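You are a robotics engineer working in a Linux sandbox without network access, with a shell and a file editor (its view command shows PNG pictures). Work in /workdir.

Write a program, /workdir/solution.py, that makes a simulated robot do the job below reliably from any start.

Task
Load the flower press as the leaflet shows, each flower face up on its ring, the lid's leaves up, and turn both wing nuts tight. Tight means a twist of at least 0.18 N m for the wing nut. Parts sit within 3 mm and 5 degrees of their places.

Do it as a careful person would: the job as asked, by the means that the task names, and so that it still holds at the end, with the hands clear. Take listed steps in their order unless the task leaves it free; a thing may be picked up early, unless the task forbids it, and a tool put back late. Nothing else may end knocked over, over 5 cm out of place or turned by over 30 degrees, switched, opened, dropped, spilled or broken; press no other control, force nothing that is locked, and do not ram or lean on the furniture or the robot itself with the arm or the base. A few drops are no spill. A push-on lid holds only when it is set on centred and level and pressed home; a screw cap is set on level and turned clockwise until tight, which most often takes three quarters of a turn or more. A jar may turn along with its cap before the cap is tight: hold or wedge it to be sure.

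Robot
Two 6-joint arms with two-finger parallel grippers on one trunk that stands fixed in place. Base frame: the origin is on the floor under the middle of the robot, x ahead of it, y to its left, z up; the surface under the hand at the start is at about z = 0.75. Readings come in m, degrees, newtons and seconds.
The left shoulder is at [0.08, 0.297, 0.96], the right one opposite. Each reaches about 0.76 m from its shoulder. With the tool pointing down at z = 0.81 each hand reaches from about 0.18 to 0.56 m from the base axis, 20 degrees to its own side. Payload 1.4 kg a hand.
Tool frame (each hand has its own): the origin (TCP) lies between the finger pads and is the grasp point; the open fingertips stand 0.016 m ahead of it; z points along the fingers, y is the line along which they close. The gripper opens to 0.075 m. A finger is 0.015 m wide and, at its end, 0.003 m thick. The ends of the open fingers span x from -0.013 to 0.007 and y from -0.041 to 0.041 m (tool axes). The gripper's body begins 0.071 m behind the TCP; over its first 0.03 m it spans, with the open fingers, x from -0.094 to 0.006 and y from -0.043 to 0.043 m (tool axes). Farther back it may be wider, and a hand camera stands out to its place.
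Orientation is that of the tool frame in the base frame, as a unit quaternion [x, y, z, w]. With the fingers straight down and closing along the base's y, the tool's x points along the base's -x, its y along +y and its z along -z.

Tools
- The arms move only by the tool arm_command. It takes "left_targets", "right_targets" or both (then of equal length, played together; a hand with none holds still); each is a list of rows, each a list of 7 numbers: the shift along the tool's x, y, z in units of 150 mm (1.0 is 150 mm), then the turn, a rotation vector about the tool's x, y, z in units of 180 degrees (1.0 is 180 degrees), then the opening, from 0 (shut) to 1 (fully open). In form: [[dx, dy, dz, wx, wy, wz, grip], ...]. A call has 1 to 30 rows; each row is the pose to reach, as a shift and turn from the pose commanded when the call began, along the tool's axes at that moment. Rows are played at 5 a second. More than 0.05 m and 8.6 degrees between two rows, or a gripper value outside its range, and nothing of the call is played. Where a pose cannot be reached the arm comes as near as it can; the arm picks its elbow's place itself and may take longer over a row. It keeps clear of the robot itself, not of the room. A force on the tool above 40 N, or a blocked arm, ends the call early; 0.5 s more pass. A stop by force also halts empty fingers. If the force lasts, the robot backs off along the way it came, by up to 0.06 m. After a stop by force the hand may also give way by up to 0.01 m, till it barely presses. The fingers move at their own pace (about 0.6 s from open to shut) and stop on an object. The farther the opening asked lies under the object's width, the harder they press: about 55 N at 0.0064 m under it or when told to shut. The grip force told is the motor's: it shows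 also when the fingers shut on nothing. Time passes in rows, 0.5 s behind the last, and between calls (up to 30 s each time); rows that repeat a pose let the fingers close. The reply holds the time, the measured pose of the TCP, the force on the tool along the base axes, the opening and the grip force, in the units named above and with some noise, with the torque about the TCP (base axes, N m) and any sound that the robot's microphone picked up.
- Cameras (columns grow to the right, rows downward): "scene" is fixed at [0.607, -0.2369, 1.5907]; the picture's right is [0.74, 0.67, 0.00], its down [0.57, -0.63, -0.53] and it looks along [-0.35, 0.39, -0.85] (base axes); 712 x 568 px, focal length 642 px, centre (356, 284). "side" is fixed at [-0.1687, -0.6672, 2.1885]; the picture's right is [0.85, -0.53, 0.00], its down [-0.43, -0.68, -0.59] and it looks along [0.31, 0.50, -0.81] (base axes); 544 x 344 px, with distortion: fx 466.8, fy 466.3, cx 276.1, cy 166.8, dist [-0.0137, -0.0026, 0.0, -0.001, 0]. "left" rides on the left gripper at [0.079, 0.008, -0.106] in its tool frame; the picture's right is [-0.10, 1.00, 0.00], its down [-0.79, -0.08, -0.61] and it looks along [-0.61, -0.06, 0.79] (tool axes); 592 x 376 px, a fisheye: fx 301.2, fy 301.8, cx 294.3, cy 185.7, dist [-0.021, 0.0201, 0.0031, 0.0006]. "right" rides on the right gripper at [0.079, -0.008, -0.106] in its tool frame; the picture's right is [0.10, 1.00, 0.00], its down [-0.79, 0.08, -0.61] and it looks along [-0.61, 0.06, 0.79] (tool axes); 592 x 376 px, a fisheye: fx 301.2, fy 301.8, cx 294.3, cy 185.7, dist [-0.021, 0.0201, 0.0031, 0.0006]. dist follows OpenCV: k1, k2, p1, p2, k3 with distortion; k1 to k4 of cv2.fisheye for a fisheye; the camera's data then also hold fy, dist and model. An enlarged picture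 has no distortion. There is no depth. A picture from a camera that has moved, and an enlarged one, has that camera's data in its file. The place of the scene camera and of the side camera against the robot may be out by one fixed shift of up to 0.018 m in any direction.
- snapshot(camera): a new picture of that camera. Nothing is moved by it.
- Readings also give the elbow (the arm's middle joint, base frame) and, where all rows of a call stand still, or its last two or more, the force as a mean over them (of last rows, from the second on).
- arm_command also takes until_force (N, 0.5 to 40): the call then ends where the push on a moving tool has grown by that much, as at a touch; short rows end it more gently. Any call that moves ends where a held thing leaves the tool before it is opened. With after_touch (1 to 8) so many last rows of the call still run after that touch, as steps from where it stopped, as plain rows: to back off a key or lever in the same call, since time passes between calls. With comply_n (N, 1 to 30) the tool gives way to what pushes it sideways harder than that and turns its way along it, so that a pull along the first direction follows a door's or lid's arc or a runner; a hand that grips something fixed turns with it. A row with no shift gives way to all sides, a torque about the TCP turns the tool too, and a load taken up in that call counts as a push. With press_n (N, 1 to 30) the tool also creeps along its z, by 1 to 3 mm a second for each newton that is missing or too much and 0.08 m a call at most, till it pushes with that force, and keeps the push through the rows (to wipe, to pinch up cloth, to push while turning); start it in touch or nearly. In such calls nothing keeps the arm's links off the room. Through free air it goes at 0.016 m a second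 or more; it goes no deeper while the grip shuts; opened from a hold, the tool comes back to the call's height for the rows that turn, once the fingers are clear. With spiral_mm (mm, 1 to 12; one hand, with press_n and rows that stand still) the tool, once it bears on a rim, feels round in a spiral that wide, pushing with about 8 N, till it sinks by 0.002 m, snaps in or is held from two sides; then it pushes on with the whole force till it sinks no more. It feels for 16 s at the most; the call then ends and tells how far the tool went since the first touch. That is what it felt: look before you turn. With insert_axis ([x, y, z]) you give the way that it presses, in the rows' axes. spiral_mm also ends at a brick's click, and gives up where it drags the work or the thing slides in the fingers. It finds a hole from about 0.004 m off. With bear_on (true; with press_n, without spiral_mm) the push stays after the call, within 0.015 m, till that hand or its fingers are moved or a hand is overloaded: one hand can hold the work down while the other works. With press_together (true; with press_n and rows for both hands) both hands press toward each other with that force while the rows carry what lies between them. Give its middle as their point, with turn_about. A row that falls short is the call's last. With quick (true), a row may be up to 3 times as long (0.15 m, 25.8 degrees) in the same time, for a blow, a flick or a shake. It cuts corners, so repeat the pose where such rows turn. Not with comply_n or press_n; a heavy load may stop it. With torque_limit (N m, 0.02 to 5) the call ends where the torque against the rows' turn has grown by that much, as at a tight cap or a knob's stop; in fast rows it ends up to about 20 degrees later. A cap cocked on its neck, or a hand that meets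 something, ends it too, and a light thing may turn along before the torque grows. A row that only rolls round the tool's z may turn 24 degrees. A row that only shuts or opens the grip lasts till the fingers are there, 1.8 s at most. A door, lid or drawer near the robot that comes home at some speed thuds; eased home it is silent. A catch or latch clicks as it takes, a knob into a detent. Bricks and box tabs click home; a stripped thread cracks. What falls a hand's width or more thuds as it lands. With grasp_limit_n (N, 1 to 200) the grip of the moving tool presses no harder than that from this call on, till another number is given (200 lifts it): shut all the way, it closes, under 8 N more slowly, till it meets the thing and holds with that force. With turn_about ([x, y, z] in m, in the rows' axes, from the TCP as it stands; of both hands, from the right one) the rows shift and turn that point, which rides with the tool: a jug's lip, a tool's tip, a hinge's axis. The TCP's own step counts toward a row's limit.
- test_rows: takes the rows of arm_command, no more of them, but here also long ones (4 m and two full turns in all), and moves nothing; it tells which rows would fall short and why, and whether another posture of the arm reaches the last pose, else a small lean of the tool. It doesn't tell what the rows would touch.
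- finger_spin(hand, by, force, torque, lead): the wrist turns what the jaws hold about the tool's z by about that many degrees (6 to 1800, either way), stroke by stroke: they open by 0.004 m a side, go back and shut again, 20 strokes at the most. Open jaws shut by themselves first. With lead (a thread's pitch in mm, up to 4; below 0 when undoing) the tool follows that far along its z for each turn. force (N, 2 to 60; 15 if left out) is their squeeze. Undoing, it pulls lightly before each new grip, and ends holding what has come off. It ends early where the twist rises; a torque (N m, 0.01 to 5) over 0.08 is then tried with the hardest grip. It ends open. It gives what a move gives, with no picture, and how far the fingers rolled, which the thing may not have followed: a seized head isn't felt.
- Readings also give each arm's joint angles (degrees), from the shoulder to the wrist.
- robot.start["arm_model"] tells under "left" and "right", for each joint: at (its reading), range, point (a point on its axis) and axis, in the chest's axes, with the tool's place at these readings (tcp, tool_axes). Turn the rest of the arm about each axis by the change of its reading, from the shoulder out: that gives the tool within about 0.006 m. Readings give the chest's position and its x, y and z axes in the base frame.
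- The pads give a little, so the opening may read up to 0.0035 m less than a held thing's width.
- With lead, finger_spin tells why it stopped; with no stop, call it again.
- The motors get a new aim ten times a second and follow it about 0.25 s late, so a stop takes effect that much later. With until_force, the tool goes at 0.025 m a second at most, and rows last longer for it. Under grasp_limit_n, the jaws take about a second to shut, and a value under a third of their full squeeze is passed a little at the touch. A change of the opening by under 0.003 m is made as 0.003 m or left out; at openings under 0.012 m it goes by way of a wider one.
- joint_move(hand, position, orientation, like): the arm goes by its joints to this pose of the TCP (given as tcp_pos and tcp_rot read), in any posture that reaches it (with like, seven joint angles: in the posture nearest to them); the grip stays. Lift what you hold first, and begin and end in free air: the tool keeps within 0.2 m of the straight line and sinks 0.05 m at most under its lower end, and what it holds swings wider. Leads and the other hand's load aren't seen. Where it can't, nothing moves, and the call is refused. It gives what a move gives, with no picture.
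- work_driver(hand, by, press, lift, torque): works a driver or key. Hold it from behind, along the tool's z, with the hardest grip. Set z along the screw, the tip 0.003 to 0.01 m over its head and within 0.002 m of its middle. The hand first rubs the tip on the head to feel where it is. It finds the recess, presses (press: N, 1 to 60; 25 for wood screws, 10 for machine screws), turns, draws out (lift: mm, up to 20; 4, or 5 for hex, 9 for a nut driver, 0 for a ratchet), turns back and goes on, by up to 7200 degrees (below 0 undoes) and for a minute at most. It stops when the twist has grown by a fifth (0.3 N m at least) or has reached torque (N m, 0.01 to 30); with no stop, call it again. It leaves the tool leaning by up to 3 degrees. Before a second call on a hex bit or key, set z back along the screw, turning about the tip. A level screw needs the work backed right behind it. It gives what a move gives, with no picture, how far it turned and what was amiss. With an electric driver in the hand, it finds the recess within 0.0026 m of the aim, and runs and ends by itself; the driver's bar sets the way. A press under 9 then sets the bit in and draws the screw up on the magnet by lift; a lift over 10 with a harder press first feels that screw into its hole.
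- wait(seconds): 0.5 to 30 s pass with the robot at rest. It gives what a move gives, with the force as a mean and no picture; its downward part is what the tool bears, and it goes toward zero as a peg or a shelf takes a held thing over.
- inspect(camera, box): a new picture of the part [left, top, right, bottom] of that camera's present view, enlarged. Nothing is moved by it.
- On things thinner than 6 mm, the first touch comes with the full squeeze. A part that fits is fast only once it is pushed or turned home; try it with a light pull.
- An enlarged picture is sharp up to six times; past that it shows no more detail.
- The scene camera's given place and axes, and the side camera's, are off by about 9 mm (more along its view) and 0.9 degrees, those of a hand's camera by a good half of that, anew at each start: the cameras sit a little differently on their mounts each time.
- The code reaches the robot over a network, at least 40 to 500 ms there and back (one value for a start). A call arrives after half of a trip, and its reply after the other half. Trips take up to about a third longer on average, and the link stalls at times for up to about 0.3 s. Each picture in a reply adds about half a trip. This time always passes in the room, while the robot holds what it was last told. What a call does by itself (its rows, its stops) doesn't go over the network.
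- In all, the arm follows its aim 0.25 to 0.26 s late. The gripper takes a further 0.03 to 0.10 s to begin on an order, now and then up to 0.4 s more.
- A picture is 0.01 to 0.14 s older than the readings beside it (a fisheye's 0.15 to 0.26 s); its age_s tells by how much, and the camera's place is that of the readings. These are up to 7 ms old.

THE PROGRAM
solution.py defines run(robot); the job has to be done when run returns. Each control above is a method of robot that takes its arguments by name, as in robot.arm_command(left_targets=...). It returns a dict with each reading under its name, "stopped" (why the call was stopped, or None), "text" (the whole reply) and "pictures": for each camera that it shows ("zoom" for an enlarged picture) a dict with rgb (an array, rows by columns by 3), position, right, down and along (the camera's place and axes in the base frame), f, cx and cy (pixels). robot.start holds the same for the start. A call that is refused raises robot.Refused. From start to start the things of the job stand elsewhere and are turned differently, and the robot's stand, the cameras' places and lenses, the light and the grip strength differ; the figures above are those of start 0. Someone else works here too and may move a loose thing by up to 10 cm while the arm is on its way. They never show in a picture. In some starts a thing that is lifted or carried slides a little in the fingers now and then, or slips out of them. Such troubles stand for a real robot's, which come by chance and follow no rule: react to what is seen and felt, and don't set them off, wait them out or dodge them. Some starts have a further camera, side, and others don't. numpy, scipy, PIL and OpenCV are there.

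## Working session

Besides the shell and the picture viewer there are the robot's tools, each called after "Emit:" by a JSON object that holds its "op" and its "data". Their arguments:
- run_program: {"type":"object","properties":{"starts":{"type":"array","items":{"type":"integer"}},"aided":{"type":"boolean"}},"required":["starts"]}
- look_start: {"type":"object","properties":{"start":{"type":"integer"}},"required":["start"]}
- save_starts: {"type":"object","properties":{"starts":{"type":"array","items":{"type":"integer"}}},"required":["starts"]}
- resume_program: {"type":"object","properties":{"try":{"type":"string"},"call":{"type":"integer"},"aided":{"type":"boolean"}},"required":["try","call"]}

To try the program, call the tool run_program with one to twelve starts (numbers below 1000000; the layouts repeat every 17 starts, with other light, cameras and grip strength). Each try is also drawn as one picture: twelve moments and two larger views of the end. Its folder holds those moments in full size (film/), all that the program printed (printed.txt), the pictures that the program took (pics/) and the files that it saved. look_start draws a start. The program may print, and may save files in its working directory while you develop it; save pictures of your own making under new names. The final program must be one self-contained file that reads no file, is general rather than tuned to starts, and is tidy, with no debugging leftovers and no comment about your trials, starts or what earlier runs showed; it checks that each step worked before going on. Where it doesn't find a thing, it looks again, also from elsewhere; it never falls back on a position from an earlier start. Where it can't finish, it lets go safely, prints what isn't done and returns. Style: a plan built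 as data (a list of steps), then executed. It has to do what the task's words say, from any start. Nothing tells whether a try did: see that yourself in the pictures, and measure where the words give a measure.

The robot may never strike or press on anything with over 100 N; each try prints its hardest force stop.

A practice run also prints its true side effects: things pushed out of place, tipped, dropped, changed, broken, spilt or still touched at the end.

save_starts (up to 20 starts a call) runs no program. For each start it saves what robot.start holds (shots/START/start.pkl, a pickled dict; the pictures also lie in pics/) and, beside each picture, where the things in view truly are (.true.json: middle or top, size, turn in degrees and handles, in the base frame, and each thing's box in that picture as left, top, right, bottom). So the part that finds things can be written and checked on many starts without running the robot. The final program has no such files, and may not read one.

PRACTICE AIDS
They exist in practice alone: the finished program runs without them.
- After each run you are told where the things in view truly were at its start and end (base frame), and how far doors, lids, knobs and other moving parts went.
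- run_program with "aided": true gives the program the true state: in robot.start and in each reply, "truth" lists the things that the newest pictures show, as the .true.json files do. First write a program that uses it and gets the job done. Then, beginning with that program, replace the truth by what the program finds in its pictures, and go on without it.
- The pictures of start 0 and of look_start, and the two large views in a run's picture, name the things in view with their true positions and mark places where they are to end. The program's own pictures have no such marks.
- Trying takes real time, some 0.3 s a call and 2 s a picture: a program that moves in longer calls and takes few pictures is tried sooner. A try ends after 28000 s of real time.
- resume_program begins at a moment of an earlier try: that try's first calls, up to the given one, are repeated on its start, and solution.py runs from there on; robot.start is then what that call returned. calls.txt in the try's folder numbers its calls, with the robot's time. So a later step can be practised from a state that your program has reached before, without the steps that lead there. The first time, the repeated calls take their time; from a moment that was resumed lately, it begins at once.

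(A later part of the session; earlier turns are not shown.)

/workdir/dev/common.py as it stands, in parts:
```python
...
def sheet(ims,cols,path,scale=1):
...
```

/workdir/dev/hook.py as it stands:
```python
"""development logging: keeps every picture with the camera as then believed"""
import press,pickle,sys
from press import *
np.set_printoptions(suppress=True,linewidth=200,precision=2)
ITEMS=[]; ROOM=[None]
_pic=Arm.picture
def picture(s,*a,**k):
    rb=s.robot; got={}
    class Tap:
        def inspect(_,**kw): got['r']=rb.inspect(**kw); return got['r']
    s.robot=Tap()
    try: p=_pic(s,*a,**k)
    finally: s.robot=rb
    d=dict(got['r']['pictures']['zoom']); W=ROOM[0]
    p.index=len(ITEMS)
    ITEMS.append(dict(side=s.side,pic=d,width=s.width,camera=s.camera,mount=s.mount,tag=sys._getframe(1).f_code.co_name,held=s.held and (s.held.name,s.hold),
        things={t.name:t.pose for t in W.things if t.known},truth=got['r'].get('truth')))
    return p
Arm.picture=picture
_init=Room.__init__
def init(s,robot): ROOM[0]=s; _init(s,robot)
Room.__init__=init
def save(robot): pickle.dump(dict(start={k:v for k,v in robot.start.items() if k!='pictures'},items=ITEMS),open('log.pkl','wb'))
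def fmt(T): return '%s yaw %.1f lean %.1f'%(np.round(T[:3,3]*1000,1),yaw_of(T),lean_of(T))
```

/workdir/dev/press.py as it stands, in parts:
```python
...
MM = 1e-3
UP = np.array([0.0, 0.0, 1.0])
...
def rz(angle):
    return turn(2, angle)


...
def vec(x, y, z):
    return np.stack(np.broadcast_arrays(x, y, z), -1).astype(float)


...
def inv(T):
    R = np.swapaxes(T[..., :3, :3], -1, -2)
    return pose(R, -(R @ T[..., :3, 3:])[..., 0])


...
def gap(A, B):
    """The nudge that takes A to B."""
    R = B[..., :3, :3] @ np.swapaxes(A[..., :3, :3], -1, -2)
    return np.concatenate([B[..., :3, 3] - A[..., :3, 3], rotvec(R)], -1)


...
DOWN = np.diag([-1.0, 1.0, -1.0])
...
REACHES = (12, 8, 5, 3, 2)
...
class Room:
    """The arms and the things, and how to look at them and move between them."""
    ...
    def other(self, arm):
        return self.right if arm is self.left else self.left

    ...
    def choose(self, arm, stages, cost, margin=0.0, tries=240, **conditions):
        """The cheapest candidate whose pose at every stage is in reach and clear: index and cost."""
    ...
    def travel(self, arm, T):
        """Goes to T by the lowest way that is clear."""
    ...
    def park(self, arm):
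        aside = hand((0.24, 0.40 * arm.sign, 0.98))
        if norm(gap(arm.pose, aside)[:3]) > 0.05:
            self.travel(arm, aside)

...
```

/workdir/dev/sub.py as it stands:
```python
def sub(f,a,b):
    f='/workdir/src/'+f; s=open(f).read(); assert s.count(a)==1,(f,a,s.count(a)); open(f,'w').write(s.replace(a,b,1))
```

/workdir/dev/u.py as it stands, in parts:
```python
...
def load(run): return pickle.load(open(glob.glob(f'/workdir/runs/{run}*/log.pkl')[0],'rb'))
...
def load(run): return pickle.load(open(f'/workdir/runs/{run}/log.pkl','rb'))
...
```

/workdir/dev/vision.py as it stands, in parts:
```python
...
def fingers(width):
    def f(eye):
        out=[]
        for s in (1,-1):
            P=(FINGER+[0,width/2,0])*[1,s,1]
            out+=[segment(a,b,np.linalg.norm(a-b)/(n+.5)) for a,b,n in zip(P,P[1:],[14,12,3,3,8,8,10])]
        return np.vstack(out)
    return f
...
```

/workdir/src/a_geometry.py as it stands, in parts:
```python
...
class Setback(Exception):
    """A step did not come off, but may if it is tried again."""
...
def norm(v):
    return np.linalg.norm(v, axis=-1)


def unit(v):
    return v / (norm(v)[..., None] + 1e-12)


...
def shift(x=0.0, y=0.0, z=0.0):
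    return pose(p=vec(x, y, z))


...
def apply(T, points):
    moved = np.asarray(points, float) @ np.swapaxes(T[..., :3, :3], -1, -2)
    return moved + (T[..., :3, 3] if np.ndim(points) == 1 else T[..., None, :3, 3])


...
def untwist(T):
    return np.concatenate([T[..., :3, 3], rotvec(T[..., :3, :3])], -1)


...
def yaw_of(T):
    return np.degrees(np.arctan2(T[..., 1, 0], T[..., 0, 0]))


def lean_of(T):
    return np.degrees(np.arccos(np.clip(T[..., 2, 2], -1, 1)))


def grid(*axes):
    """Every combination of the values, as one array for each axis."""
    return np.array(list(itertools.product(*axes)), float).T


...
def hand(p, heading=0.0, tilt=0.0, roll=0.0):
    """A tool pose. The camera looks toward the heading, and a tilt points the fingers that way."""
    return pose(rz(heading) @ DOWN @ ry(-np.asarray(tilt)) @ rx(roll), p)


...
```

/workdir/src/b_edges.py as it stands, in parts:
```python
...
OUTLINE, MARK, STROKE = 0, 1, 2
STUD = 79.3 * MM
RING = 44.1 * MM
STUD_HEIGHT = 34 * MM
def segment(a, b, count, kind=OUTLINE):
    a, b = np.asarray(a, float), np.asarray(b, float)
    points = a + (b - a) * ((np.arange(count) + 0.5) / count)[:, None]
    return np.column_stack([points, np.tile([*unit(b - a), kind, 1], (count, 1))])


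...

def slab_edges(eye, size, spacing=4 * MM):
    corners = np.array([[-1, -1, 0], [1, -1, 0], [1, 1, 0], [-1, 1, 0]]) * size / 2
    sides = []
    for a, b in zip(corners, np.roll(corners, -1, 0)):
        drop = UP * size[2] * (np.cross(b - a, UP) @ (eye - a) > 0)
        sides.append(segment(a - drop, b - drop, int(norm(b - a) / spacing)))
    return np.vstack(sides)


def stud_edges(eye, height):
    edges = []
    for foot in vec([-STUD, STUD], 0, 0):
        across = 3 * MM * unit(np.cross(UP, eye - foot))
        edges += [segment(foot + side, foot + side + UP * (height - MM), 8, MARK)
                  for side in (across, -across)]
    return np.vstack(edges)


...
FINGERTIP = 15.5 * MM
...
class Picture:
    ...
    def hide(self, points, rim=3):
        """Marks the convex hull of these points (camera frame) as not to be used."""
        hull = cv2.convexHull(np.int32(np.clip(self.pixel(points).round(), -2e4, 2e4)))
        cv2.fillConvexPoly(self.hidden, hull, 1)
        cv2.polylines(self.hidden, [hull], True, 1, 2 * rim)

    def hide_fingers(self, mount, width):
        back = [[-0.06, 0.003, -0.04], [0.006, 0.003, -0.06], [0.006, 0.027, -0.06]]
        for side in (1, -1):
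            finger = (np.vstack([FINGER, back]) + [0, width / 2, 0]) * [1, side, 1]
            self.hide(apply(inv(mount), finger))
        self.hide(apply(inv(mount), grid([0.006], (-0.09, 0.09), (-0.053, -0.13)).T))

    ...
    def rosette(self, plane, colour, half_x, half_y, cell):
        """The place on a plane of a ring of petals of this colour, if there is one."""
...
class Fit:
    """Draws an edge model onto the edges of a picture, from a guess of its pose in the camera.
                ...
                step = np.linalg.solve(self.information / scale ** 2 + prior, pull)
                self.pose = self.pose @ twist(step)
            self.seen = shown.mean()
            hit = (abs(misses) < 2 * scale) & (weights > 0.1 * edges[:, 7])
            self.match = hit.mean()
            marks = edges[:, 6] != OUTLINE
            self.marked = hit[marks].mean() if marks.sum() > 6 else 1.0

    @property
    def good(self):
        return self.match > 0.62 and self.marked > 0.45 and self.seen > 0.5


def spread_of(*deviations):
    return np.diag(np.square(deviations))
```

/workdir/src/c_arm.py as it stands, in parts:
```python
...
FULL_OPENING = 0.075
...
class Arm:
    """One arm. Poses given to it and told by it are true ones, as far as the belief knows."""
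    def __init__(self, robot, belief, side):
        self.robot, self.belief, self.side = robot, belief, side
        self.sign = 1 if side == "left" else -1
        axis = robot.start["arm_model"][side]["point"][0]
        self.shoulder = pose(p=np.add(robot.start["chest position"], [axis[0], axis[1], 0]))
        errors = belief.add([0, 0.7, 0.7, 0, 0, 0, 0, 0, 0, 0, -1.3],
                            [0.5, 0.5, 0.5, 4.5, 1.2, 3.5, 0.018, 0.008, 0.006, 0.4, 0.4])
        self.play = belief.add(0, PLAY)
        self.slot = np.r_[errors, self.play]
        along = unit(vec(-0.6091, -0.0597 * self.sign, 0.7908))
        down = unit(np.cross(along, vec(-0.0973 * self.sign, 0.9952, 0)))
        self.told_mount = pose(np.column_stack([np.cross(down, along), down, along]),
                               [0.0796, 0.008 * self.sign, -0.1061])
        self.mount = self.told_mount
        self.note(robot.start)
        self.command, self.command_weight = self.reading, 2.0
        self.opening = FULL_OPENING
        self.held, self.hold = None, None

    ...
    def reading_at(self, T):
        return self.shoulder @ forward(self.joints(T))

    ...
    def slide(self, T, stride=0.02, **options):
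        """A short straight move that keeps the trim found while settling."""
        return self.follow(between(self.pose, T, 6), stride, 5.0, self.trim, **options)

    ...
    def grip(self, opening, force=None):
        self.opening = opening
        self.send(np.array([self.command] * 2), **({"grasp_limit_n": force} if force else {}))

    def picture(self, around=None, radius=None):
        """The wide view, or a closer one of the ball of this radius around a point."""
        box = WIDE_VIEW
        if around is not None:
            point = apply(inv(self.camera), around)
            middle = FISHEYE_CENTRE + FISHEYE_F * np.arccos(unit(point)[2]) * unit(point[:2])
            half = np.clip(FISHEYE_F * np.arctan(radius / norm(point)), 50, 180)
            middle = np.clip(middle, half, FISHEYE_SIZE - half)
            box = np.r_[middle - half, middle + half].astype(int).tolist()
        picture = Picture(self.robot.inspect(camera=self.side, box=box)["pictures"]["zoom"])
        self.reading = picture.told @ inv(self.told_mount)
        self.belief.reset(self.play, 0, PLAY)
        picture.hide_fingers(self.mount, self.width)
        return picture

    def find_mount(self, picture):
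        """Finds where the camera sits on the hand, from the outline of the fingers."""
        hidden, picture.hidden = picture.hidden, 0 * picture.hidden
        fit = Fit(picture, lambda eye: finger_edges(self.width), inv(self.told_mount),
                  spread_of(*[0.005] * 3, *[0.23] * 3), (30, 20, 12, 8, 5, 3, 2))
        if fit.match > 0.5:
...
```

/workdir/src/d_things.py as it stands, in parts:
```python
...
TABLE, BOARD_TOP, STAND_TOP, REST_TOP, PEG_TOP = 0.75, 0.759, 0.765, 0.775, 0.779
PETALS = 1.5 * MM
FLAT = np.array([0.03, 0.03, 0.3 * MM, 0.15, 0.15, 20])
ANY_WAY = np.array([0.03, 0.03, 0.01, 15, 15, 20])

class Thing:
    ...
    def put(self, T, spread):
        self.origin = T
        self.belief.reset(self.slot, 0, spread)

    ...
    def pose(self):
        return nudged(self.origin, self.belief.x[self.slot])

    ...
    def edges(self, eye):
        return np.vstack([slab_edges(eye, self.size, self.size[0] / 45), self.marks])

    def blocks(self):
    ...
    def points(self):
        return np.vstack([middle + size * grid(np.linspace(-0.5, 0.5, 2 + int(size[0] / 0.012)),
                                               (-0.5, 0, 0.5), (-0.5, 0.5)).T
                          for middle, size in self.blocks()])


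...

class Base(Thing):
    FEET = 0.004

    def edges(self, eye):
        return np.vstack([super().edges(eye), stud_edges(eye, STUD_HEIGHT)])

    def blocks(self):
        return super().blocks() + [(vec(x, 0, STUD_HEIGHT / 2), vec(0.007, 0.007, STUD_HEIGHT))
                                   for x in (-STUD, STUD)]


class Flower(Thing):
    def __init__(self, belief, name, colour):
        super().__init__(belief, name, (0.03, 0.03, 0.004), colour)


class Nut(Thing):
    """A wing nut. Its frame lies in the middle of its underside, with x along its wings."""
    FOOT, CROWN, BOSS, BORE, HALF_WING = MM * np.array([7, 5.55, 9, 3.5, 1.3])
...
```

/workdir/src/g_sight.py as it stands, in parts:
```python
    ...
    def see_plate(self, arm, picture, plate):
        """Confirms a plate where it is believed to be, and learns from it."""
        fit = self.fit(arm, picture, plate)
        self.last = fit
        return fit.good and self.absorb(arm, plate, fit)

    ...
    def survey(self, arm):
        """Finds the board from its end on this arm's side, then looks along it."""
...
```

View /workdir/start0/pics/000_scene.png

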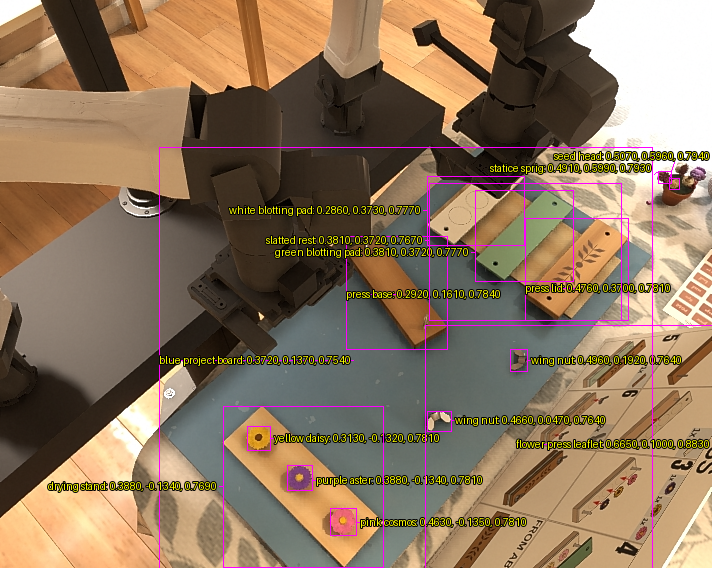

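```bash
cd /workdir && sed -n 150,260p v/all.txt | grep -E "^[0-9]|base|nut|board"; ls v; cat dev/common.py; ls runs
```

```text
     wing nut [0.567, -0.276, 0.764] [0.034, 0.014, 0.02] -20.0 120
     wing nut [0.341, -0.142, 0.764] [0.034, 0.014, 0.02] -132.0 112
     blue project board [0.465, 0.066, 0.754] [0.7, 0.34, 0.009] -89.0 0
11 ['scene', 'right', 'left', 'side'] [0.2772, 0.4416, 0.9777] [0.2448, -0.4834, 1.0086] [-0.0, 0.0001, 0.9601] [0.17   0.4751 1.6714] (568, 712, 3) (376, 592, 3) 301.2
     press base [0.365, 0.085, 0.784] [0.19, 0.056, 0.05] -8.0 0
     wing nut [0.597, 0.043, 0.759] [0.034, 0.014, 0.02] 94.0 148
     wing nut [0.524, -0.182, 0.764] [0.034, 0.014, 0.02] 152.0 112
12 ['scene', 'right', 'left', 'side'] [0.2961, 0.1545, 1.019] [0.265, -0.456, 0.9765] [-0.0, -0.0001, 0.9599] [ 0.7731 -0.4992  1.5948] (568, 712, 3) (376, 592, 3) 301.2
     press base [0.393, 0.052, 0.784] [0.19, 0.056, 0.05] -2.0 0
     wing nut [0.234, 0.014, 0.76] [0.034, 0.014, 0.02] -41.0 123
     wing nut [0.595, 0.006, 0.757] [0.034, 0.014, 0.02] -7.0 90
     blue project board [0.408, 0.082, 0.754] [0.7, 0.34, 0.009] -86.0 0
13 ['scene', 'right', 'left', 'side'] [0.266, 0.0598, 0.9797] [0.3136, -0.2399, 0.979] [-0.0002, -0.0, 0.9599] [ 0.6813 -0.4543  1.5139] (568, 712, 3) (376, 592, 3) 301.2
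     press base [0.469, -0.033, 0.784] [0.19, 0.056, 0.05] 89.0 0
     wing nut [0.209, 0.07, 0.754] [0.034, 0.014, 0.02] 60.0 123
     wing nut [0.323, -0.033, 0.764] [0.034, 0.014, 0.02] 86.0 112
     blue project board [0.414, -0.016, 0.754] [0.7, 0.34, 0.009] -90.0 0
14 ['scene', 'right', 'left', 'side'] [0.2738, 0.4524, 0.9767] [0.2508, -0.4759, 0.9768] [-0.0002, -0.0001, 0.9599] [0.8567 0.6508 1.3867] (568, 712, 3) (376, 592, 3) 301.2
     press base [0.395, 0.028, 0.784] [0.19, 0.056, 0.05] -17.0 0
     wing nut [0.423, -0.12, 0.764] [0.034, 0.014, 0.02] -170.0 112
     wing nut [0.614, 0.036, 0.764] [0.034, 0.014, 0.02] 148.0 112
15 ['scene', 'right', 'left', 'side'] [0.3346, 0.2113, 0.9783] [0.2775, -0.436, 0.9776] [-0.0002, -0.0001, 0.96] [ 0.1898 -0.4912  1.6516] (568, 712, 3) (376, 592, 3) 301.2
     press base [0.547, 0.121, 0.784] [0.19, 0.056, 0.05] -50.0 0
     wing nut [0.593, -0.239, 0.759] [0.034, 0.014, 0.02] 13.0 141
     wing nut [0.438, 0.079, 0.764] [0.034, 0.014, 0.02] 32.0 112
     blue project board [0.45, 0.111, 0.754] [0.7, 0.34, 0.009] -86.0 0
16 ['scene', 'right', 'left', 'side'] [0.2627, 0.0731, 1.0015] [0.3274, -0.2207, 0.9785] [-0.0002, 0.0001, 0.9599] [0.7439 0.4337 1.523 ] (568, 712, 3) (376, 592, 3) 301.2
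     press base [0.43, -0.089, 0.784] [0.19, 0.056, 0.05] -176.0 0
     wing nut [0.484, 0.093, 0.764] [0.034, 0.014, 0.02] -91.0 112
     wing nut [0.223, -0.074, 0.764] [0.034, 0.014, 0.02] -96.0 112
     blue project board [0.348, 0.061, 0.754] [0.7, 0.34, 0.009] -84.0 0
a.png
all.txt
b.png
s0.png
s1.png
s2.png
import pickle, json, numpy as np, cv2
from PIL import Image
def start(n): return pickle.load(open(f'/workdir/shots/{n}/start.pkl','rb'))
def truth(n):
    import glob
    T={}
    for f in sorted(glob.glob(f'/workdir/shots/{n}/pics/*.true.json')):
        for t in json.load(open(f))['things']:
            k=t['name']
            if k=='wing nut':
                T.setdefault(k,[])
                if all(t['centre']!=o['centre'] for o in T[k]): T[k].append(t)
            else: T[k]=t
    return T
def sheet(ims,cols,path,scale=1):
    h=max(i.shape[0] for i in ims); w=max(i.shape[1] for i in ims)
    rows=(len(ims)+cols-1)//cols
    S=np.zeros((rows*h,cols*w,3),np.uint8)
    for k,i in enumerate(ims):
        if i.ndim==2: i=np.dstack([i]*3)
        S[k//cols*h:k//cols*h+i.shape[0],k%cols*w:k%cols*w+i.shape[1]]=i
    if scale!=1: S=cv2.resize(S,None,fx=scale,fy=scale,interpolation=cv2.INTER_AREA if scale<1 else cv2.INTER_CUBIC)
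    Image.fromarray(S).save(path)
002_start2
003_start0
004_start0
004_start17
005_start0
006_start0
007_start0
007_start16
007_start3
007_start9
008_start0
009_start1
009_start11
009_start12
009_start13
009_start15
009_start2
009_start7
009_start8
010_start19
010_start24
010_start25
010_start27
010_start28
010_start29
010_start30
010_start32
```

```bash
cd /workdir/dev && cat > t4.py <<'E'
from u import *
ims=[]
for run in ('010_start19','010_start30'):
    L=load(run)
    ims+=[it['pic']['rgb'] for it in L['items'][:2]]
    print([(it['side'],it['tag'],it['pic']['rgb'].shape) for it in L['items']])
sheet(ims,2,'/workdir/v/a.png',1.3)
E
python t4.py
```

```text
[('left', 'scan', (592, 592, 3)), ('left', 'scan', (592, 592, 3)), ('left', 'scan', (592, 592, 3)), ('right', 'scan', (592, 592, 3)), ('right', 'scan', (592, 592, 3)), ('right', 'scan', (592, 592, 3)), ('left', 'run', (592, 592, 3)), ('left', 'run', (592, 592, 3)), ('left', 'run', (592, 592, 3)), ('left', 'run', (592, 592, 3)), ('left', 'scan', (592, 592, 3)), ('left', 'scan', (592, 592, 3)), ('left', 'scan', (592, 592, 3))]
[('left', 'scan', (592, 592, 3)), ('left', 'scan', (592, 592, 3)), ('left', 'scan', (592, 592, 3)), ('right', 'scan', (592, 592, 3)), ('right', 'scan', (592, 592, 3)), ('right', 'scan', (592, 592, 3)), ('left', 'run', (592, 592, 3)), ('left', 'run', (592, 592, 3)), ('right', 'run', (592, 592, 3)), ('right', 'run', (592, 592, 3)), ('right', 'scan', (592, 592, 3)), ('right', 'scan', (592, 592, 3)), ('right', 'scan', (592, 592, 3))]
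```

View /workdir/v/a.png

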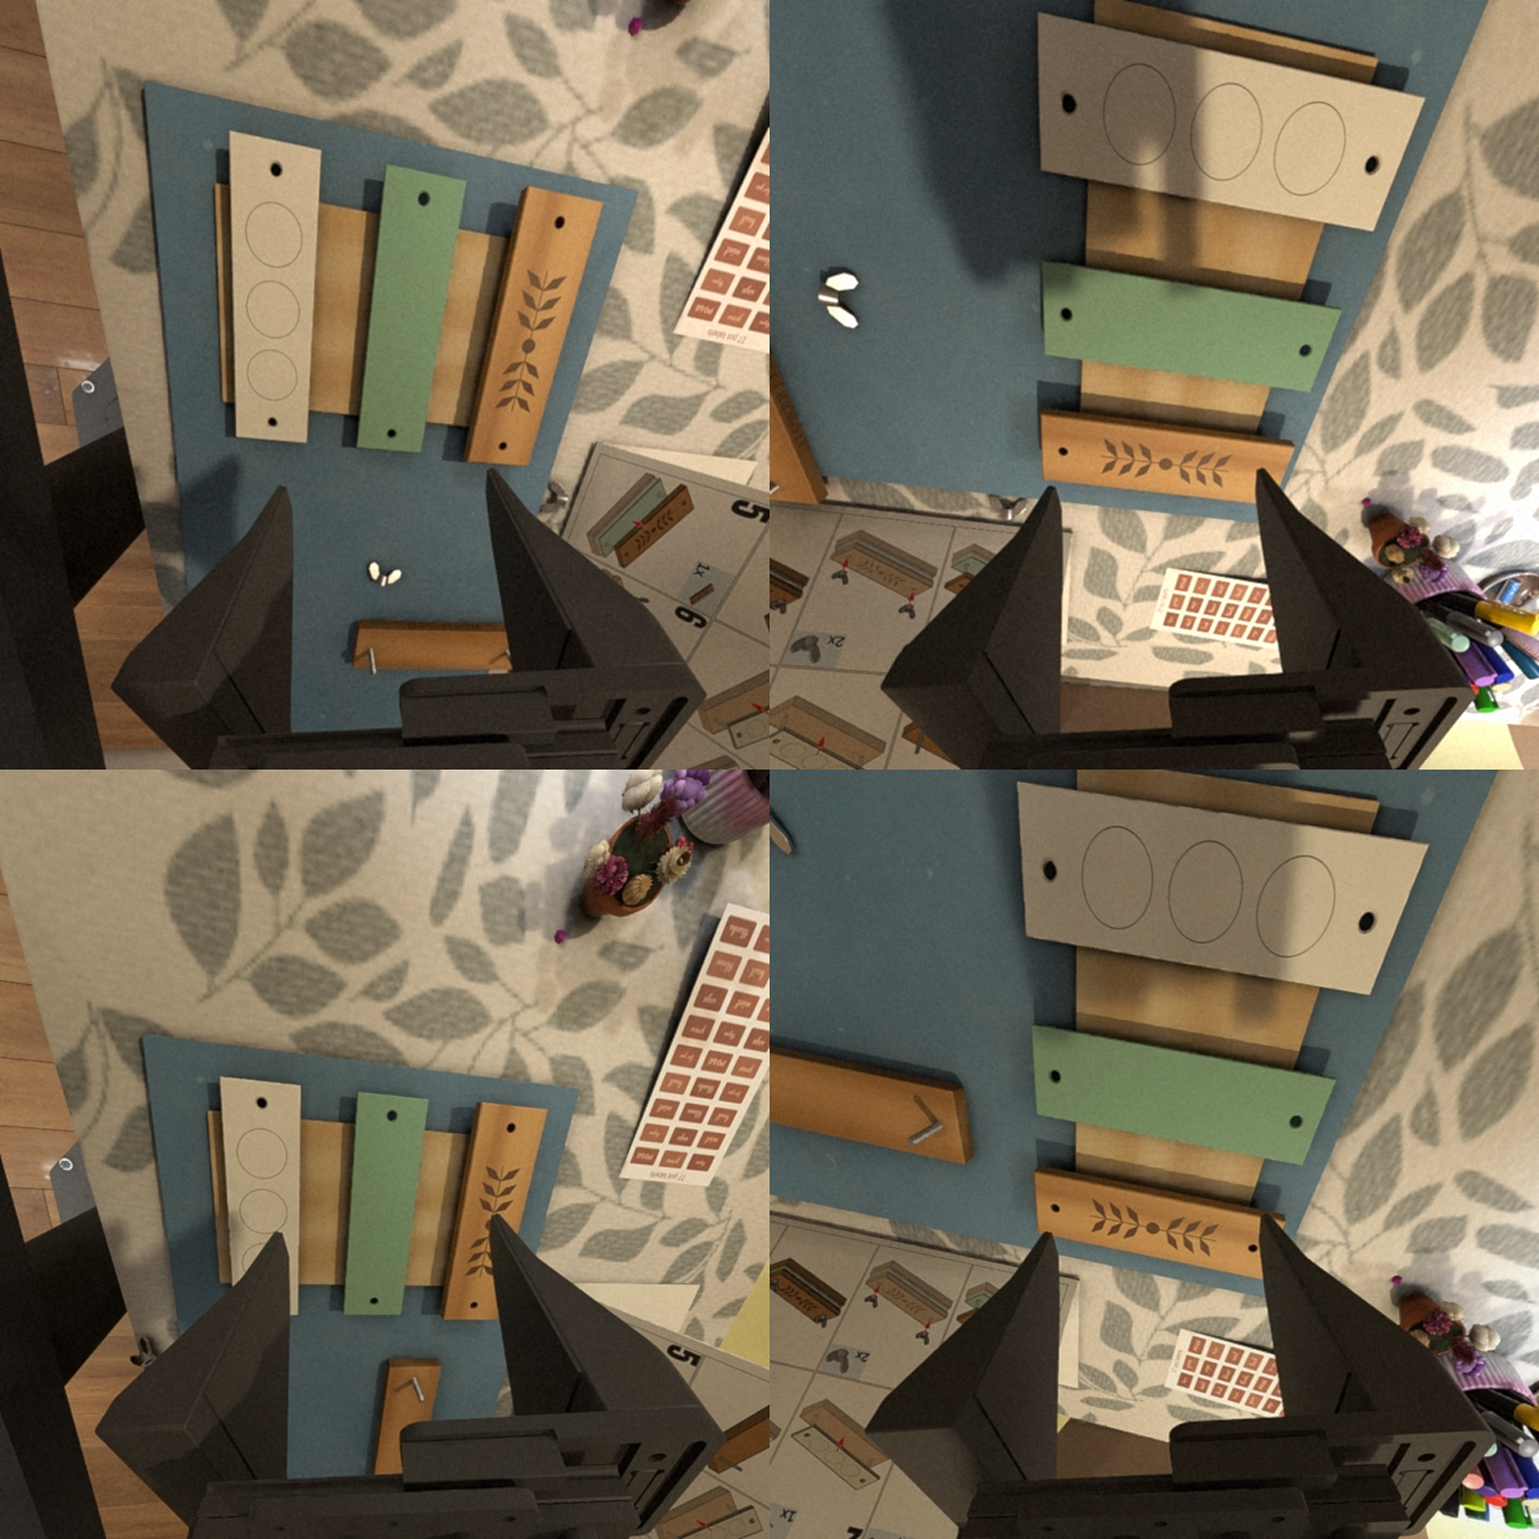

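```bash
cd /workdir/dev && cat > ed.py <<'E'
from sub import sub
sub('b_edges.py','''def slab_edges(eye, size, spacing=4 * MM):
    corners = np.array([[-1, -1, 0], [1, -1, 0], [1, 1, 0], [-1, 1, 0]]) * size / 2
    sides = []
    for a, b in zip(corners, np.roll(corners, -1, 0)):
        drop = UP * size[2] * (np.cross(b - a, UP) @ (eye - a) > 0)
        sides.append(segment(a - drop, b - drop, int(norm(b - a) / spacing)))
    return np.vstack(sides)


def stud_edges(eye, height):
    edges = []
    for foot in vec([-STUD, STUD], 0, 0):
        across = 3 * MM * unit(np.cross(UP, eye - foot))
        edges += [segment(foot + side, foot + side + UP * (height - MM), 8, MARK)
                  for side in (across, -across)]
    return np.vstack(edges)
''','''def slab_edges(eye, top, bottom):
    """The outline of a block that has these corners of its top and of its bottom face."""
    signs = np.array([[-1, -1, 1], [1, -1, 1], [1, 1, 1], [-1, 1, 1]])
    sides = []
    for a, b in zip(signs, np.roll(signs, -1, 0)):
        corner = bottom if np.cross(b - a, UP) @ (eye - a * bottom) > 0 else top
        sides.append(segment(a * corner, b * corner, int(22 * norm((b - a) * top) / top[0])))
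    return np.vstack(sides)


def stud_edges(eye, foot_height):
    edges = []
    for foot in vec([-STUD, STUD], 0, foot_height):
        across = 3 * MM * unit(np.cross(UP, eye - foot))
        bare = STUD_HEIGHT - MM - foot_height
        edges += [segment(foot + side, foot + side + UP * bare, int(bare / 0.004) + 1, MARK)
                  for side in (across, -across)]
    return np.vstack(edges)
''')
sub('d_things.py','''        return np.vstack([slab_edges(eye, self.size, self.size[0] / 45), self.marks])
''','''        outline = slab_edges(eye, self.size * [0.5, 0.5, 0], self.size * [0.5, 0.5, -1])
        return np.vstack([outline, self.marks])
''')
sub('d_things.py','''class Base(Thing):
    FEET = 0.004

    def edges(self, eye):
        return np.vstack([super().edges(eye), stud_edges(eye, STUD_HEIGHT)])

    def blocks(self):
        return super().blocks() + [(vec(x, 0, STUD_HEIGHT / 2), vec(0.007, 0.007, STUD_HEIGHT))
                                   for x in (-STUD, STUD)]
''','''class Base(Thing):
    """The base of the press, together with all that has been loaded onto it."""
    FEET = 0.004

    def __init__(self, *arguments):
        super().__init__(*arguments)
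        self.cover, self.rise, self.pile = self, 0.0, 0.0

    def edges(self, eye):
        outline = slab_edges(eye, vec(*self.cover.size[:2] / 2, self.rise),
                             self.size * [0.5, 0.5, -1])
        marks = self.cover.marks + np.r_[UP * self.rise, np.zeros(5)]
        return np.vstack([outline, marks[abs(marks[:, 0]) < 0.07], stud_edges(eye, self.rise)])

    def blocks(self):
        return [(UP * (self.pile - self.size[2]) / 2, self.size + UP * self.pile)] + [
            (vec(x, 0, STUD_HEIGHT / 2), vec(0.007, 0.007, STUD_HEIGHT)) for x in (-STUD, STUD)]
''')
sub('d_things.py','''    @property
    def known(self):''','''    def loosen(self, spread):
        """Allows for the thing having been pushed a little."""
        self.belief.P[self.slot, self.slot] += np.square(spread)

    @property
    def known(self):''')
sub('d_things.py','''ANY_WAY =''','''PUSHED = np.array([3 * MM, 3 * MM, 0, 0, 0, 2])
ANY_WAY =''')
sub('g_sight.py','''        self.last = fit
''','')
sub('b_edges.py','self.seen > 0.5','self.seen > 0.3')
sub('c_arm.py','''        picture.hide_fingers(self.mount, self.width)
        return picture

''','''        picture.hide_fingers(self.mount, self.width)
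        return picture

    def hide_load(self, picture):
        if self.held:
            picture.hide(apply(inv(self.mount) @ self.hold, self.held.points()), rim=6)

''')
sub('c_arm.py','''        self.command, self.command_weight = self.reading, 2.0
''','''        self.command, self.command_weight, self.trim = self.reading, 2.0, np.zeros(6)
''')
E
python ed.py
cat > ../src/h_hands.py <<'E'

    # Handling. A grip is the tool's pose in the frame of the thing that it takes.

    def confirm(self, arm, thing):
        """Looks at a thing from where the hand is. Sets back if it is no longer there."""
        picture = arm.picture(thing.middle, thing.size[0] * 0.6 + 0.02)
        arm.hide_load(picture)
        see = self.see_flower if isinstance(thing, Flower) else self.see_plate
        if not see(arm, picture, thing):
            thing.origin = None
            raise Setback(f"the {thing.name} is not where it was")

    def check_hold(self, arm):
        """Finds how the load sits in the fingers."""
        thing, to_camera = arm.held, inv(arm.mount)
        picture = arm.picture(apply(arm.pose, arm.hold[:3, 3]), thing.size[0] * 0.6 + 0.01)
        if isinstance(thing, Flower):
            face = to_camera @ arm.hold @ shift(z=-PETALS)
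            place = picture.rosette(face, thing.colour, 0.034, 0.034, 0.4 * MM)
            if place is not None:
                arm.hold = arm.hold @ pose(p=place)
                return
        else:
            fit = Fit(picture, thing.edges, to_camera @ arm.hold,
                      spread_of(0.004, 0.002, 0.003, 3, 4, 1), (24, 18, *REACHES))
            if fit.good:
                arm.hold = arm.mount @ fit.pose
                return
        raise Setback(f"the {thing.name} does not sit well in the fingers")

    def take(self, arm, thing, grip, force, hover):
        width = thing.size[1]
        arm.opening = min(FULL_OPENING, width + 0.016)
        self.travel(arm, shift(z=hover) @ thing.pose @ grip)
        self.confirm(arm, thing)
        target = thing.pose @ grip
        arm.slide(shift(z=0.012) @ target)
        arm.settle(shift(z=0.012) @ target, MM)
        arm.slide(target)
        arm.settle(target, 0.7 * MM)
        arm.grip(0, force)
        if abs(arm.width + 0.001 - width) > 0.004:
            arm.grip(min(FULL_OPENING, width + 0.016))
            arm.slide(shift(z=hover) @ arm.pose)
            thing.origin = None
            raise Setback(f"the fingers have missed the {thing.name}")
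        arm.held, arm.hold = thing, inv(arm.pose) @ thing.pose
        arm.hold[1, 3] = 0
        thing.origin = None
        arm.slide(shift(z=0.02) @ arm.pose)
        self.check_hold(arm)

    def release(self, arm, opening, spread, rise=0.03):
        thing = arm.held
        thing.put(arm.pose @ arm.hold, spread)
        arm.held = None
        arm.grip(opening)
        arm.slide(shift(z=rise) @ arm.pose)


def sunk(grips, width, depth):
    """The grips raised or lowered until the higher fingertip reaches this depth."""
    tips = apply(grips, grid((-0.006, 0.006), (-width / 2, width / 2), [FINGERTIP]).T)[..., 2]
    return shift(z=-depth - np.minimum(tips[:, :2], tips[:, 2:]).max(1)) @ grips


def plate_grips(plate, depth):
    headings, tilts, rolls, offsets = grid((0, 180), range(-20, 41, 10), (-8, -4, 0, 4, 8),
                                           (-0.03, -0.015, 0, 0.015))
    grips = hand(apply(pose(rz(headings)), UP * 0), headings, tilts, rolls)
    grips = pose(p=vec(offsets * np.cos(np.radians(headings)), 0, 0)) @ grips
    cost = (tilts / 30) ** 2 + abs(rolls) / 4 + ((offsets + 0.008) / 0.025) ** 2
    return sunk(grips, plate.size[1], depth), cost
E
cat > e7.py <<'E'
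from hook import *
import time
def tr(W,name):
    t=[t for t in (ITEMS[-1]['truth'] or []) if name in t['name']]
    return [(x['centre'],x['yaw'],x.get('tilt')) for x in t]
_settle=Arm.settle
def settle(s,T,*a,**k):
    m0=gap(s.reading,s.reading_at(T)); n=s.robot.n; _settle(s,T,*a,**k); m=gap(s.reading,s.reading_at(T)); k=np.repeat([1000,1],3)
    print('   settle',m0*k,'->',m*k,'calls',s.robot.n-n,'trim',s.trim*k,'F',s.force)
Arm.settle=settle
class Count:
    def __init__(s,r): s.r=r; s.n=0; s.start=r.start; s.Refused=r.Refused
    def arm_command(s,**k):
        s.n+=1; r=s.r.arm_command(**k); s.clock=r['clock']
        if r['stopped']: print('   STOP',r['stopped'])
        return r
    def __getattr__(s,k): return getattr(s.r,k)
def move_base(W):
    base=W.base; grips,cost=plate_grips(base,0.011); best=[]
    for arm in W.arms:
        for yaw in (90,-90):
            site=pose(rz(yaw),(0.34,0.0+W.board.pose[1,3]*.5-.03,BOARD_TOP+base.height))
            st=[base.pose@grips,shift(z=.045)@base.pose@grips,site@grips,shift(z=.03)@site@grips]
            i,c=W.choose(arm,st,cost,without=[base],opening=.072)
            if i is not None: best.append((c,arm.sign,yaw,i,site))
    c,sg,yaw,i,site=min(best,key=lambda b:b[0]); arm=W.left if sg>0 else W.right
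    print('base grip',arm.side,c,yaw,grips[i][:3,3],lean_of(grips[i]@pose(DOWN)))
    W.park(W.other(arm))
    W.take(arm,base,grips[i],200,.04)
    print('width',arm.width,'hold',untwist(arm.hold@grips[i]))
    W.travel(arm,shift(z=.02)@site@inv(arm.hold))
    W.check_hold(arm); print('hold',untwist(arm.hold@grips[i]))
    T=shift(z=.003)@site@inv(arm.hold); arm.slide(T); arm.settle(T,MM); arm.slide(shift(z=-.004)@T)
    W.release(arm,FULL_OPENING,FLAT); base.put(pose(rz(yaw_of(base.pose)),[*base.pose[:2,3],BOARD_TOP+base.height]),FLAT)
    W.confirm(arm,base); print('base',fmt(base.pose),tr(W,'base'))
def thread(W,plate):
    base=W.base; arm=W.left; grips,cost=plate_grips(plate,plate.size[2]+0.001 if plate is not W.lid else .010); best=[]
    for flip in (0,180):
        seat=base.pose@pose(rz(flip),UP*(base.pile+plate.size[2]))
        st=[plate.pose@grips,shift(z=.03)@plate.pose@grips,seat@grips,shift(z=.045)@seat@grips]
        i,c=W.choose(arm,st,cost,without=[base,plate,W.board],opening=.07)
        if i is not None: best.append((c,flip,i))
    c,flip,i=min(best)
    print(plate.name,'grip',c,flip,grips[i][:3,3],lean_of(grips[i]@pose(DOWN)))
    W.park(W.right)
    W.take(arm,plate,grips[i],25,.03)
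    print('width',arm.width,'hold',untwist(arm.hold@grips[i]))
    above=lambda h: base.pose@pose(rz(flip),UP*(h+plate.size[2]))@inv(arm.hold)
    W.travel(arm,shift(x=-.06)@above(STUD_HEIGHT+.014))
    W.confirm(arm,base); W.check_hold(arm); print('hold',untwist(arm.hold@grips[i]))
    arm.slide(above(STUD_HEIGHT+.012)); arm.settle(above(STUD_HEIGHT+.012),MM)
    arm.slide(above(STUD_HEIGHT+.002)); arm.settle(above(STUD_HEIGHT+.002),.3*MM)
    arm.slide(above(STUD_HEIGHT-.008),.003); print('in',gap(arm.pose,above(STUD_HEIGHT-.008))*np.repeat([1000,1],3),arm.force)
    W.check_hold(arm); print('hold',untwist(arm.hold@grips[i]))
    arm.slide(above(base.pile+.001),.008); print('down',gap(arm.pose,above(base.pile+.001))*np.repeat([1000,1],3),arm.force)
    W.release(arm,FULL_OPENING,FLAT,.04)
    plate.put(base.pose@pose(rz(flip),UP*(base.pile+plate.size[2])),[.003,.003,.003,2,2,2]); W.confirm(arm,plate)
    print(plate.name,'on base',fmt(inv(base.pose)@plate.pose),tr(W,plate.name),tr(W,'base'))
    plate.origin=None; base.cover=plate; base.pile+=plate.size[2]; base.rise=base.pile; base.loosen(PUSHED)
    W.confirm(arm,base); print('base',fmt(base.pose))
def flower(W,f,x):
    base=W.base; arm=W.right
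    headings,tilts=grid(range(-180,180,15),range(-20,31,10)); grips=sunk(hand(np.zeros(3),headings,tilts),.03,.005); cost=(tilts/30)**2
    f.put(pose(rz(90),f.pose[:3,3]),FLAT)
    seat=lambda h: base.pose@pose(rz(yaw_of(base.pose)-90).T,(x,0,base.rise+.004+h))
    i,c=W.choose(arm,[f.pose@grips,shift(z=.03)@f.pose@grips,seat(.002)@grips,seat(.03)@grips],cost,without=[f],opening=.046,margin=-.002)
    print(f.name,'grip',c,headings[i],tilts[i])
    W.park(W.left)
    W.take(arm,f,grips[i],5,.025)
    print('width',arm.width,'hold',untwist(arm.hold@grips[i]))
    W.travel(arm,seat(.035)@inv(arm.hold))
    W.confirm(arm,base); W.check_hold(arm); print('hold',untwist(arm.hold@grips[i]))
    T=seat(.005)@inv(arm.hold); arm.slide(T); arm.settle(T,.5*MM); T=seat(.001)@inv(arm.hold); arm.slide(T); arm.settle(T,.5*MM)
    W.release(arm,.04,FLAT); f.put(seat(0),FLAT); W.confirm(arm,f); print(f.name,fmt(inv(base.pose)@f.pose),tr(W,f.name),tr(W,'base')); f.origin=None
def run(robot):
    robot=Count(robot); W=Room(robot)
    try:
        for a in W.arms: W.survey(a)
        print([t.name for t in W.things if not t.known])
        move_base(W); print('t',robot.clock)
        thread(W,W.white); print('t',robot.clock)
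        for f,x in zip(W.flowers,(-RING,0,RING)): flower(W,f,x); print('t',robot.clock)
        W.base.pile+=.004
        thread(W,W.green); thread(W,W.lid); print('t',robot.clock)
        W.park(W.left)
    finally: save(robot)
E
cd .. && sed -i 's/grips = hand(apply(pose(rz(headings)), UP \* 0), headings, tilts, rolls)/grips = hand(np.zeros(3), headings, tilts, rolls)/' src/h_hands.py && ./build.sh && ./mk.sh e7 && cd dev && python -c "import e7"
```

```text
(no output)
```

Emit:
{"op": "run_program", "data": {"starts": [4,6,14], "aided": true}}

```text
start 4: the program crashed; ended at 55 s after 33 calls; force stops 0; side effects: none; picture: runs/011_start4/film.png
truly, at the start (base frame, m): press base middle [0.401, -0.023, 0.784], turned 37.0 degrees; white blotting pad middle [0.373, 0.29, 0.777], turned -89.0 degrees; green blotting pad middle [0.468, 0.292, 0.777], turned -89.0 degrees; press lid middle [0.562, 0.293, 0.781], turned -89.0 degrees; pink cosmos middle [0.566, -0.212, 0.781], turned -89.0 degrees; yellow daisy middle [0.416, -0.214, 0.781], turned -89.0 degrees; purple aster middle [0.491, -0.213, 0.781], turned -89.0 degrees; wing nut middle [0.333, -0.172, 0.764], turned -73.0 degrees; wing nut middle [0.542, -0.128, 0.764], turned -152.0 degrees; blue project board middle [0.466, 0.057, 0.754], turned -89.0 degrees; slatted rest middle [0.467, 0.292, 0.767], turned -89.0 degrees; drying stand middle [0.491, -0.213, 0.769], turned -89.0 degrees
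truly, at the end (base frame, m): press base middle [0.338, -0.001, 0.784], turned 90.0 degrees; white blotting pad middle [0.373, 0.29, 0.777], turned -89.0 degrees; green blotting pad middle [0.468, 0.292, 0.777], turned -89.0 degrees; press lid middle [0.562, 0.293, 0.781], turned -89.0 degrees; pink cosmos middle [0.566, -0.212, 0.781], turned -89.0 degrees; yellow daisy middle [0.416, -0.214, 0.781], turned -89.0 degrees; purple aster middle [0.491, -0.213, 0.781], turned -89.0 degrees; wing nut middle [0.333, -0.172, 0.764], turned -73.0 degrees; wing nut middle [0.542, -0.128, 0.764], turned -152.0 degrees; blue project board middle [0.466, 0.057, 0.754], turned -89.0 degrees; drying stand middle [0.491, -0.213, 0.769], turned -89.0 degrees; slatted rest middle [0.467, 0.292, 0.767], turned -89.0 degrees; statice sprig middle [0.591, 0.499, 0.793], turned 180.0 degrees; small cotton boll middle [0.587, 0.509, 0.788], turned 180.0 degrees; flower press leaflet middle [0.757, -0.06, 0.883], turned -90.0 degrees; seed head middle [0.606, 0.496, 0.794], turned 180.0 degrees
['first wing nut', 'second wing nut']
base grip right 0.07839999999999998 90 [-0.01  0.    0.  ] 0.0
   settle [-0.7  -1.4  -3.69 -0.15  0.33 -0.3 ] -> [ 0.7   0.9   0.01  0.19 -0.29  0.16] calls 4 trim [-0.76 -0.18 -0.4   0.    0.25 -0.01] F [ 1.   1.3 -1.1]
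   settle [-0.87 -1.32 -2.84 -0.07  0.11  0.06] -> [-0.47 -0.22  0.36 -0.03 -0.    0.06] calls 1 trim [-1.5  -1.3  -2.81 -0.06  0.34  0.04] F [-0.4  0.7  0.5]
width 0.0557 hold [-0.   -0.   -0.   -0.11 -0.01 -0.21]
hold [-0.   -0.   -0.   -0.08  0.09 -0.15]
   settle [ 0.42 -0.62 -0.42  0.14 -0.04  0.06] -> [ 0.42 -0.62 -0.42  0.14 -0.04  0.06] calls 0 trim [-0.  0.  0. -0.  0. -0.] F [ 0.7  0.9 -1.9]
base [339.6  -3.5 775. ] yaw 90.0 lean 0.0 [([0.338, -0.001, 0.784], 90.0, 0)]
t 54.6
Traceback (most recent call last):
  File "/workdir/dev/e7.py", line 81, in run
    thread(W,W.white); print('t',robot.clock)
    ~~~~~~^^^^^^^^^^^
  File "/workdir/dev/e7.py", line 43, in thread
    c,flip,i=min(best)
             ~~~^^^^^^
ValueError: min() iterable argument is empty

start 6: the program crashed; ended at 57 s after 36 calls; force stops 0; side effects: none; picture: runs/011_start6/film.png
truly, at the start (base frame, m): press base middle [0.417, -0.038, 0.784], turned 87.0 degrees; white blotting pad middle [0.277, 0.18, 0.777], turned -90.0 degrees; green blotting pad middle [0.372, 0.18, 0.777], turned -90.0 degrees; press lid middle [0.467, 0.181, 0.781], turned -90.0 degrees; pink cosmos middle [0.465, -0.324, 0.781], turned -90.0 degrees; yellow daisy middle [0.315, -0.325, 0.781], turned -90.0 degrees; purple aster middle [0.39, -0.324, 0.781], turned -90.0 degrees; wing nut middle [0.268, -0.124, 0.764], turned -51.0 degrees; wing nut middle [0.515, -0.121, 0.764], turned 127.0 degrees; drying stand middle [0.39, -0.324, 0.769], turned -90.0 degrees; blue project board middle [0.369, -0.055, 0.754], turned -90.0 degrees; slatted rest middle [0.372, 0.18, 0.767], turned -90.0 degrees; flower press leaflet middle [0.659, -0.108, 0.883], turned -90.0 degrees
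truly, at the end (base frame, m): press base middle [0.33, -0.058, 0.784], turned 90.0 degrees; white blotting pad middle [0.277, 0.18, 0.777], turned -90.0 degrees; green blotting pad middle [0.372, 0.18, 0.777], turned -90.0 degrees; press lid middle [0.467, 0.181, 0.781], turned -90.0 degrees; pink cosmos middle [0.465, -0.324, 0.781], turned -90.0 degrees; yellow daisy middle [0.315, -0.325, 0.781], turned -90.0 degrees; purple aster middle [0.39, -0.324, 0.781], turned -90.0 degrees; wing nut middle [0.268, -0.124, 0.764], turned -51.0 degrees; wing nut middle [0.515, -0.121, 0.764], turned 127.0 degrees; blue project board middle [0.369, -0.055, 0.754], turned -90.0 degrees; drying stand middle [0.39, -0.324, 0.769], turned -90.0 degrees; slatted rest middle [0.372, 0.18, 0.767], turned -90.0 degrees; statice sprig middle [0.491, 0.399, 0.793], turned 180.0 degrees; small cotton boll middle [0.487, 0.409, 0.788], turned 180.0 degrees; flower press leaflet middle [0.659, -0.108, 0.883], turned -90.0 degrees; bunny tail middle [0.504, 0.423, 0.799], turned 180.0 degrees
['first wing nut', 'second wing nut']
base grip right 0.07839999999999998 90 [-0.01  0.    0.  ] 0.0
   settle [-0.23 -2.2  -3.17 -0.09  0.34 -0.22] -> [-0.53  0.1  -0.07 -0.   -0.07  0.03] calls 4 trim [ 2.12 -0.07  2.57  0.13 -0.22  0.09] F [-0.1 -0.7 -0.3]
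   settle [-3.43 -2.76 -5.8  -0.41  0.5   0.04] -> [-0.43  0.44  0.2   0.08  0.01  0.02] calls 4 trim [ 0.07 -1.55 -1.33  0.05  0.03 -0.1 ] F [-0.3  0.1 -0.5]
width 0.0554 hold [-0.    0.    0.    0.18  0.41 -0.08]
hold [-0.    0.    0.    0.17  0.43 -0.06]
   settle [ 0.44  0.61  0.07 -0.01 -0.25  0.12] -> [ 0.44  0.61  0.07 -0.01 -0.25  0.12] calls 0 trim [-0.  0.  0. -0.  0. -0.] F [ 0.2  0.7 -1.7]
base [340.6 -59.1 775. ] yaw 89.9 lean 0.0 [([0.33, -0.058, 0.784], 90.0, 0)]
t 56.0
Traceback (most recent call last):
  File "/workdir/dev/e7.py", line 81, in run
    thread(W,W.white); print('t',robot.clock)
    ~~~~~~^^^^^^^^^^^
  File "/workdir/dev/e7.py", line 43, in thread
    c,flip,i=min(best)
             ~~~^^^^^^
ValueError: min() iterable argument is empty

start 14: the program crashed; ended at 53 s after 40 calls; force stops 0; side effects: none; picture: runs/011_start14/film.png
truly, at the start (base frame, m): press base middle [0.395, 0.028, 0.784], turned -17.0 degrees; white blotting pad middle [0.376, 0.24, 0.777], turned -88.0 degrees; green blotting pad middle [0.471, 0.243, 0.777], turned -88.0 degrees; press lid middle [0.566, 0.246, 0.781], turned -88.0 degrees; pink cosmos middle [0.575, -0.259, 0.781], turned -88.0 degrees; yellow daisy middle [0.425, -0.264, 0.781], turned -88.0 degrees; purple aster middle [0.5, -0.261, 0.781], turned -88.0 degrees; wing nut middle [0.423, -0.12, 0.764], turned -170.0 degrees; wing nut middle [0.614, 0.036, 0.764], turned 148.0 degrees; small cotton boll middle [0.587, 0.459, 0.788], turned 180.0 degrees; statice sprig middle [0.591, 0.449, 0.793], turned 180.0 degrees; slatted rest middle [0.471, 0.243, 0.767], turned -88.0 degrees; bunny tail middle [0.604, 0.473, 0.799], turned 180.0 degrees; cotton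 boll middle [0.598, 0.487, 0.791], turned 180.0 degrees; seed head middle [0.606, 0.446, 0.794], turned 180.0 degrees; straw flower middle [0.62, 0.454, 0.799], turned 180.0 degrees
truly, at the end (base frame, m): press base middle [0.325, -0.026, 0.784], turned 90.0 degrees; white blotting pad middle [0.376, 0.24, 0.777], turned -88.0 degrees; green blotting pad middle [0.471, 0.243, 0.777], turned -88.0 degrees; press lid middle [0.566, 0.246, 0.781], turned -88.0 degrees; pink cosmos middle [0.575, -0.259, 0.781], turned -88.0 degrees; yellow daisy middle [0.425, -0.264, 0.781], turned -88.0 degrees; purple aster middle [0.5, -0.261, 0.781], turned -88.0 degrees; wing nut middle [0.423, -0.12, 0.764], turned -170.0 degrees; wing nut middle [0.614, 0.036, 0.764], turned 148.0 degrees; blue project board middle [0.472, 0.008, 0.754], turned -88.0 degrees; drying stand middle [0.5, -0.261, 0.769], turned -88.0 degrees; slatted rest middle [0.471, 0.243, 0.767], turned -88.0 degrees; statice sprig middle [0.591, 0.449, 0.793], turned 180.0 degrees; small cotton boll middle [0.587, 0.459, 0.788], turned 180.0 degrees; seed head middle [0.606, 0.446, 0.794], turned 180.0 degrees; bunny tail middle [0.604, 0.473, 0.799], turned 180.0 degrees
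['first wing nut', 'second wing nut']
base grip right 0.07839999999999998 90 [-0.01  0.    0.  ] 0.0
   settle [ 0.7  -1.01 -4.93 -0.14  0.54 -0.35] -> [-0.   -0.01  2.07 -0.01 -0.28  0.  ] calls 4 trim [ 1.1  -0.63  0.15  0.09  0.1  -0.1 ] F [0.7 0.  0.1]
   settle [-1.55 -1.52 -5.34 -0.52  0.25  0.11] -> [ 0.55  0.78  0.86  0.24 -0.09 -0.  ] calls 4 trim [ 1.19 -0.97  1.38 -0.05  0.03 -0.1 ] F [-0.7 -1.4 -0.3]
width 0.0555 hold [-0.   -0.   -0.    0.07  0.15 -0.07]
hold [-0.   -0.    0.   -0.24  2.48 -0.19]
   settle [ 0.49  0.82  2.38  0.71 -0.55 -0.07] -> [ 0.39  0.32  0.48 -0.11  0.08  0.18] calls 4 trim [ 2.96  1.67  5.79  0.75 -0.67 -0.24] F [-0.3  0.  -2.2]
base [340.1 -22.6 775.1] yaw 90.1 lean 0.1 [([0.325, -0.026, 0.784], 90.0, 0)]
t 52.7
Traceback (most recent call last):
  File "/workdir/dev/e7.py", line 81, in run
    thread(W,W.white); print('t',robot.clock)
    ~~~~~~^^^^^^^^^^^
  File "/workdir/dev/e7.py", line 43, in thread
    c,flip,i=min(best)
             ~~~^^^^^^
ValueError: min() iterable argument is empty
```

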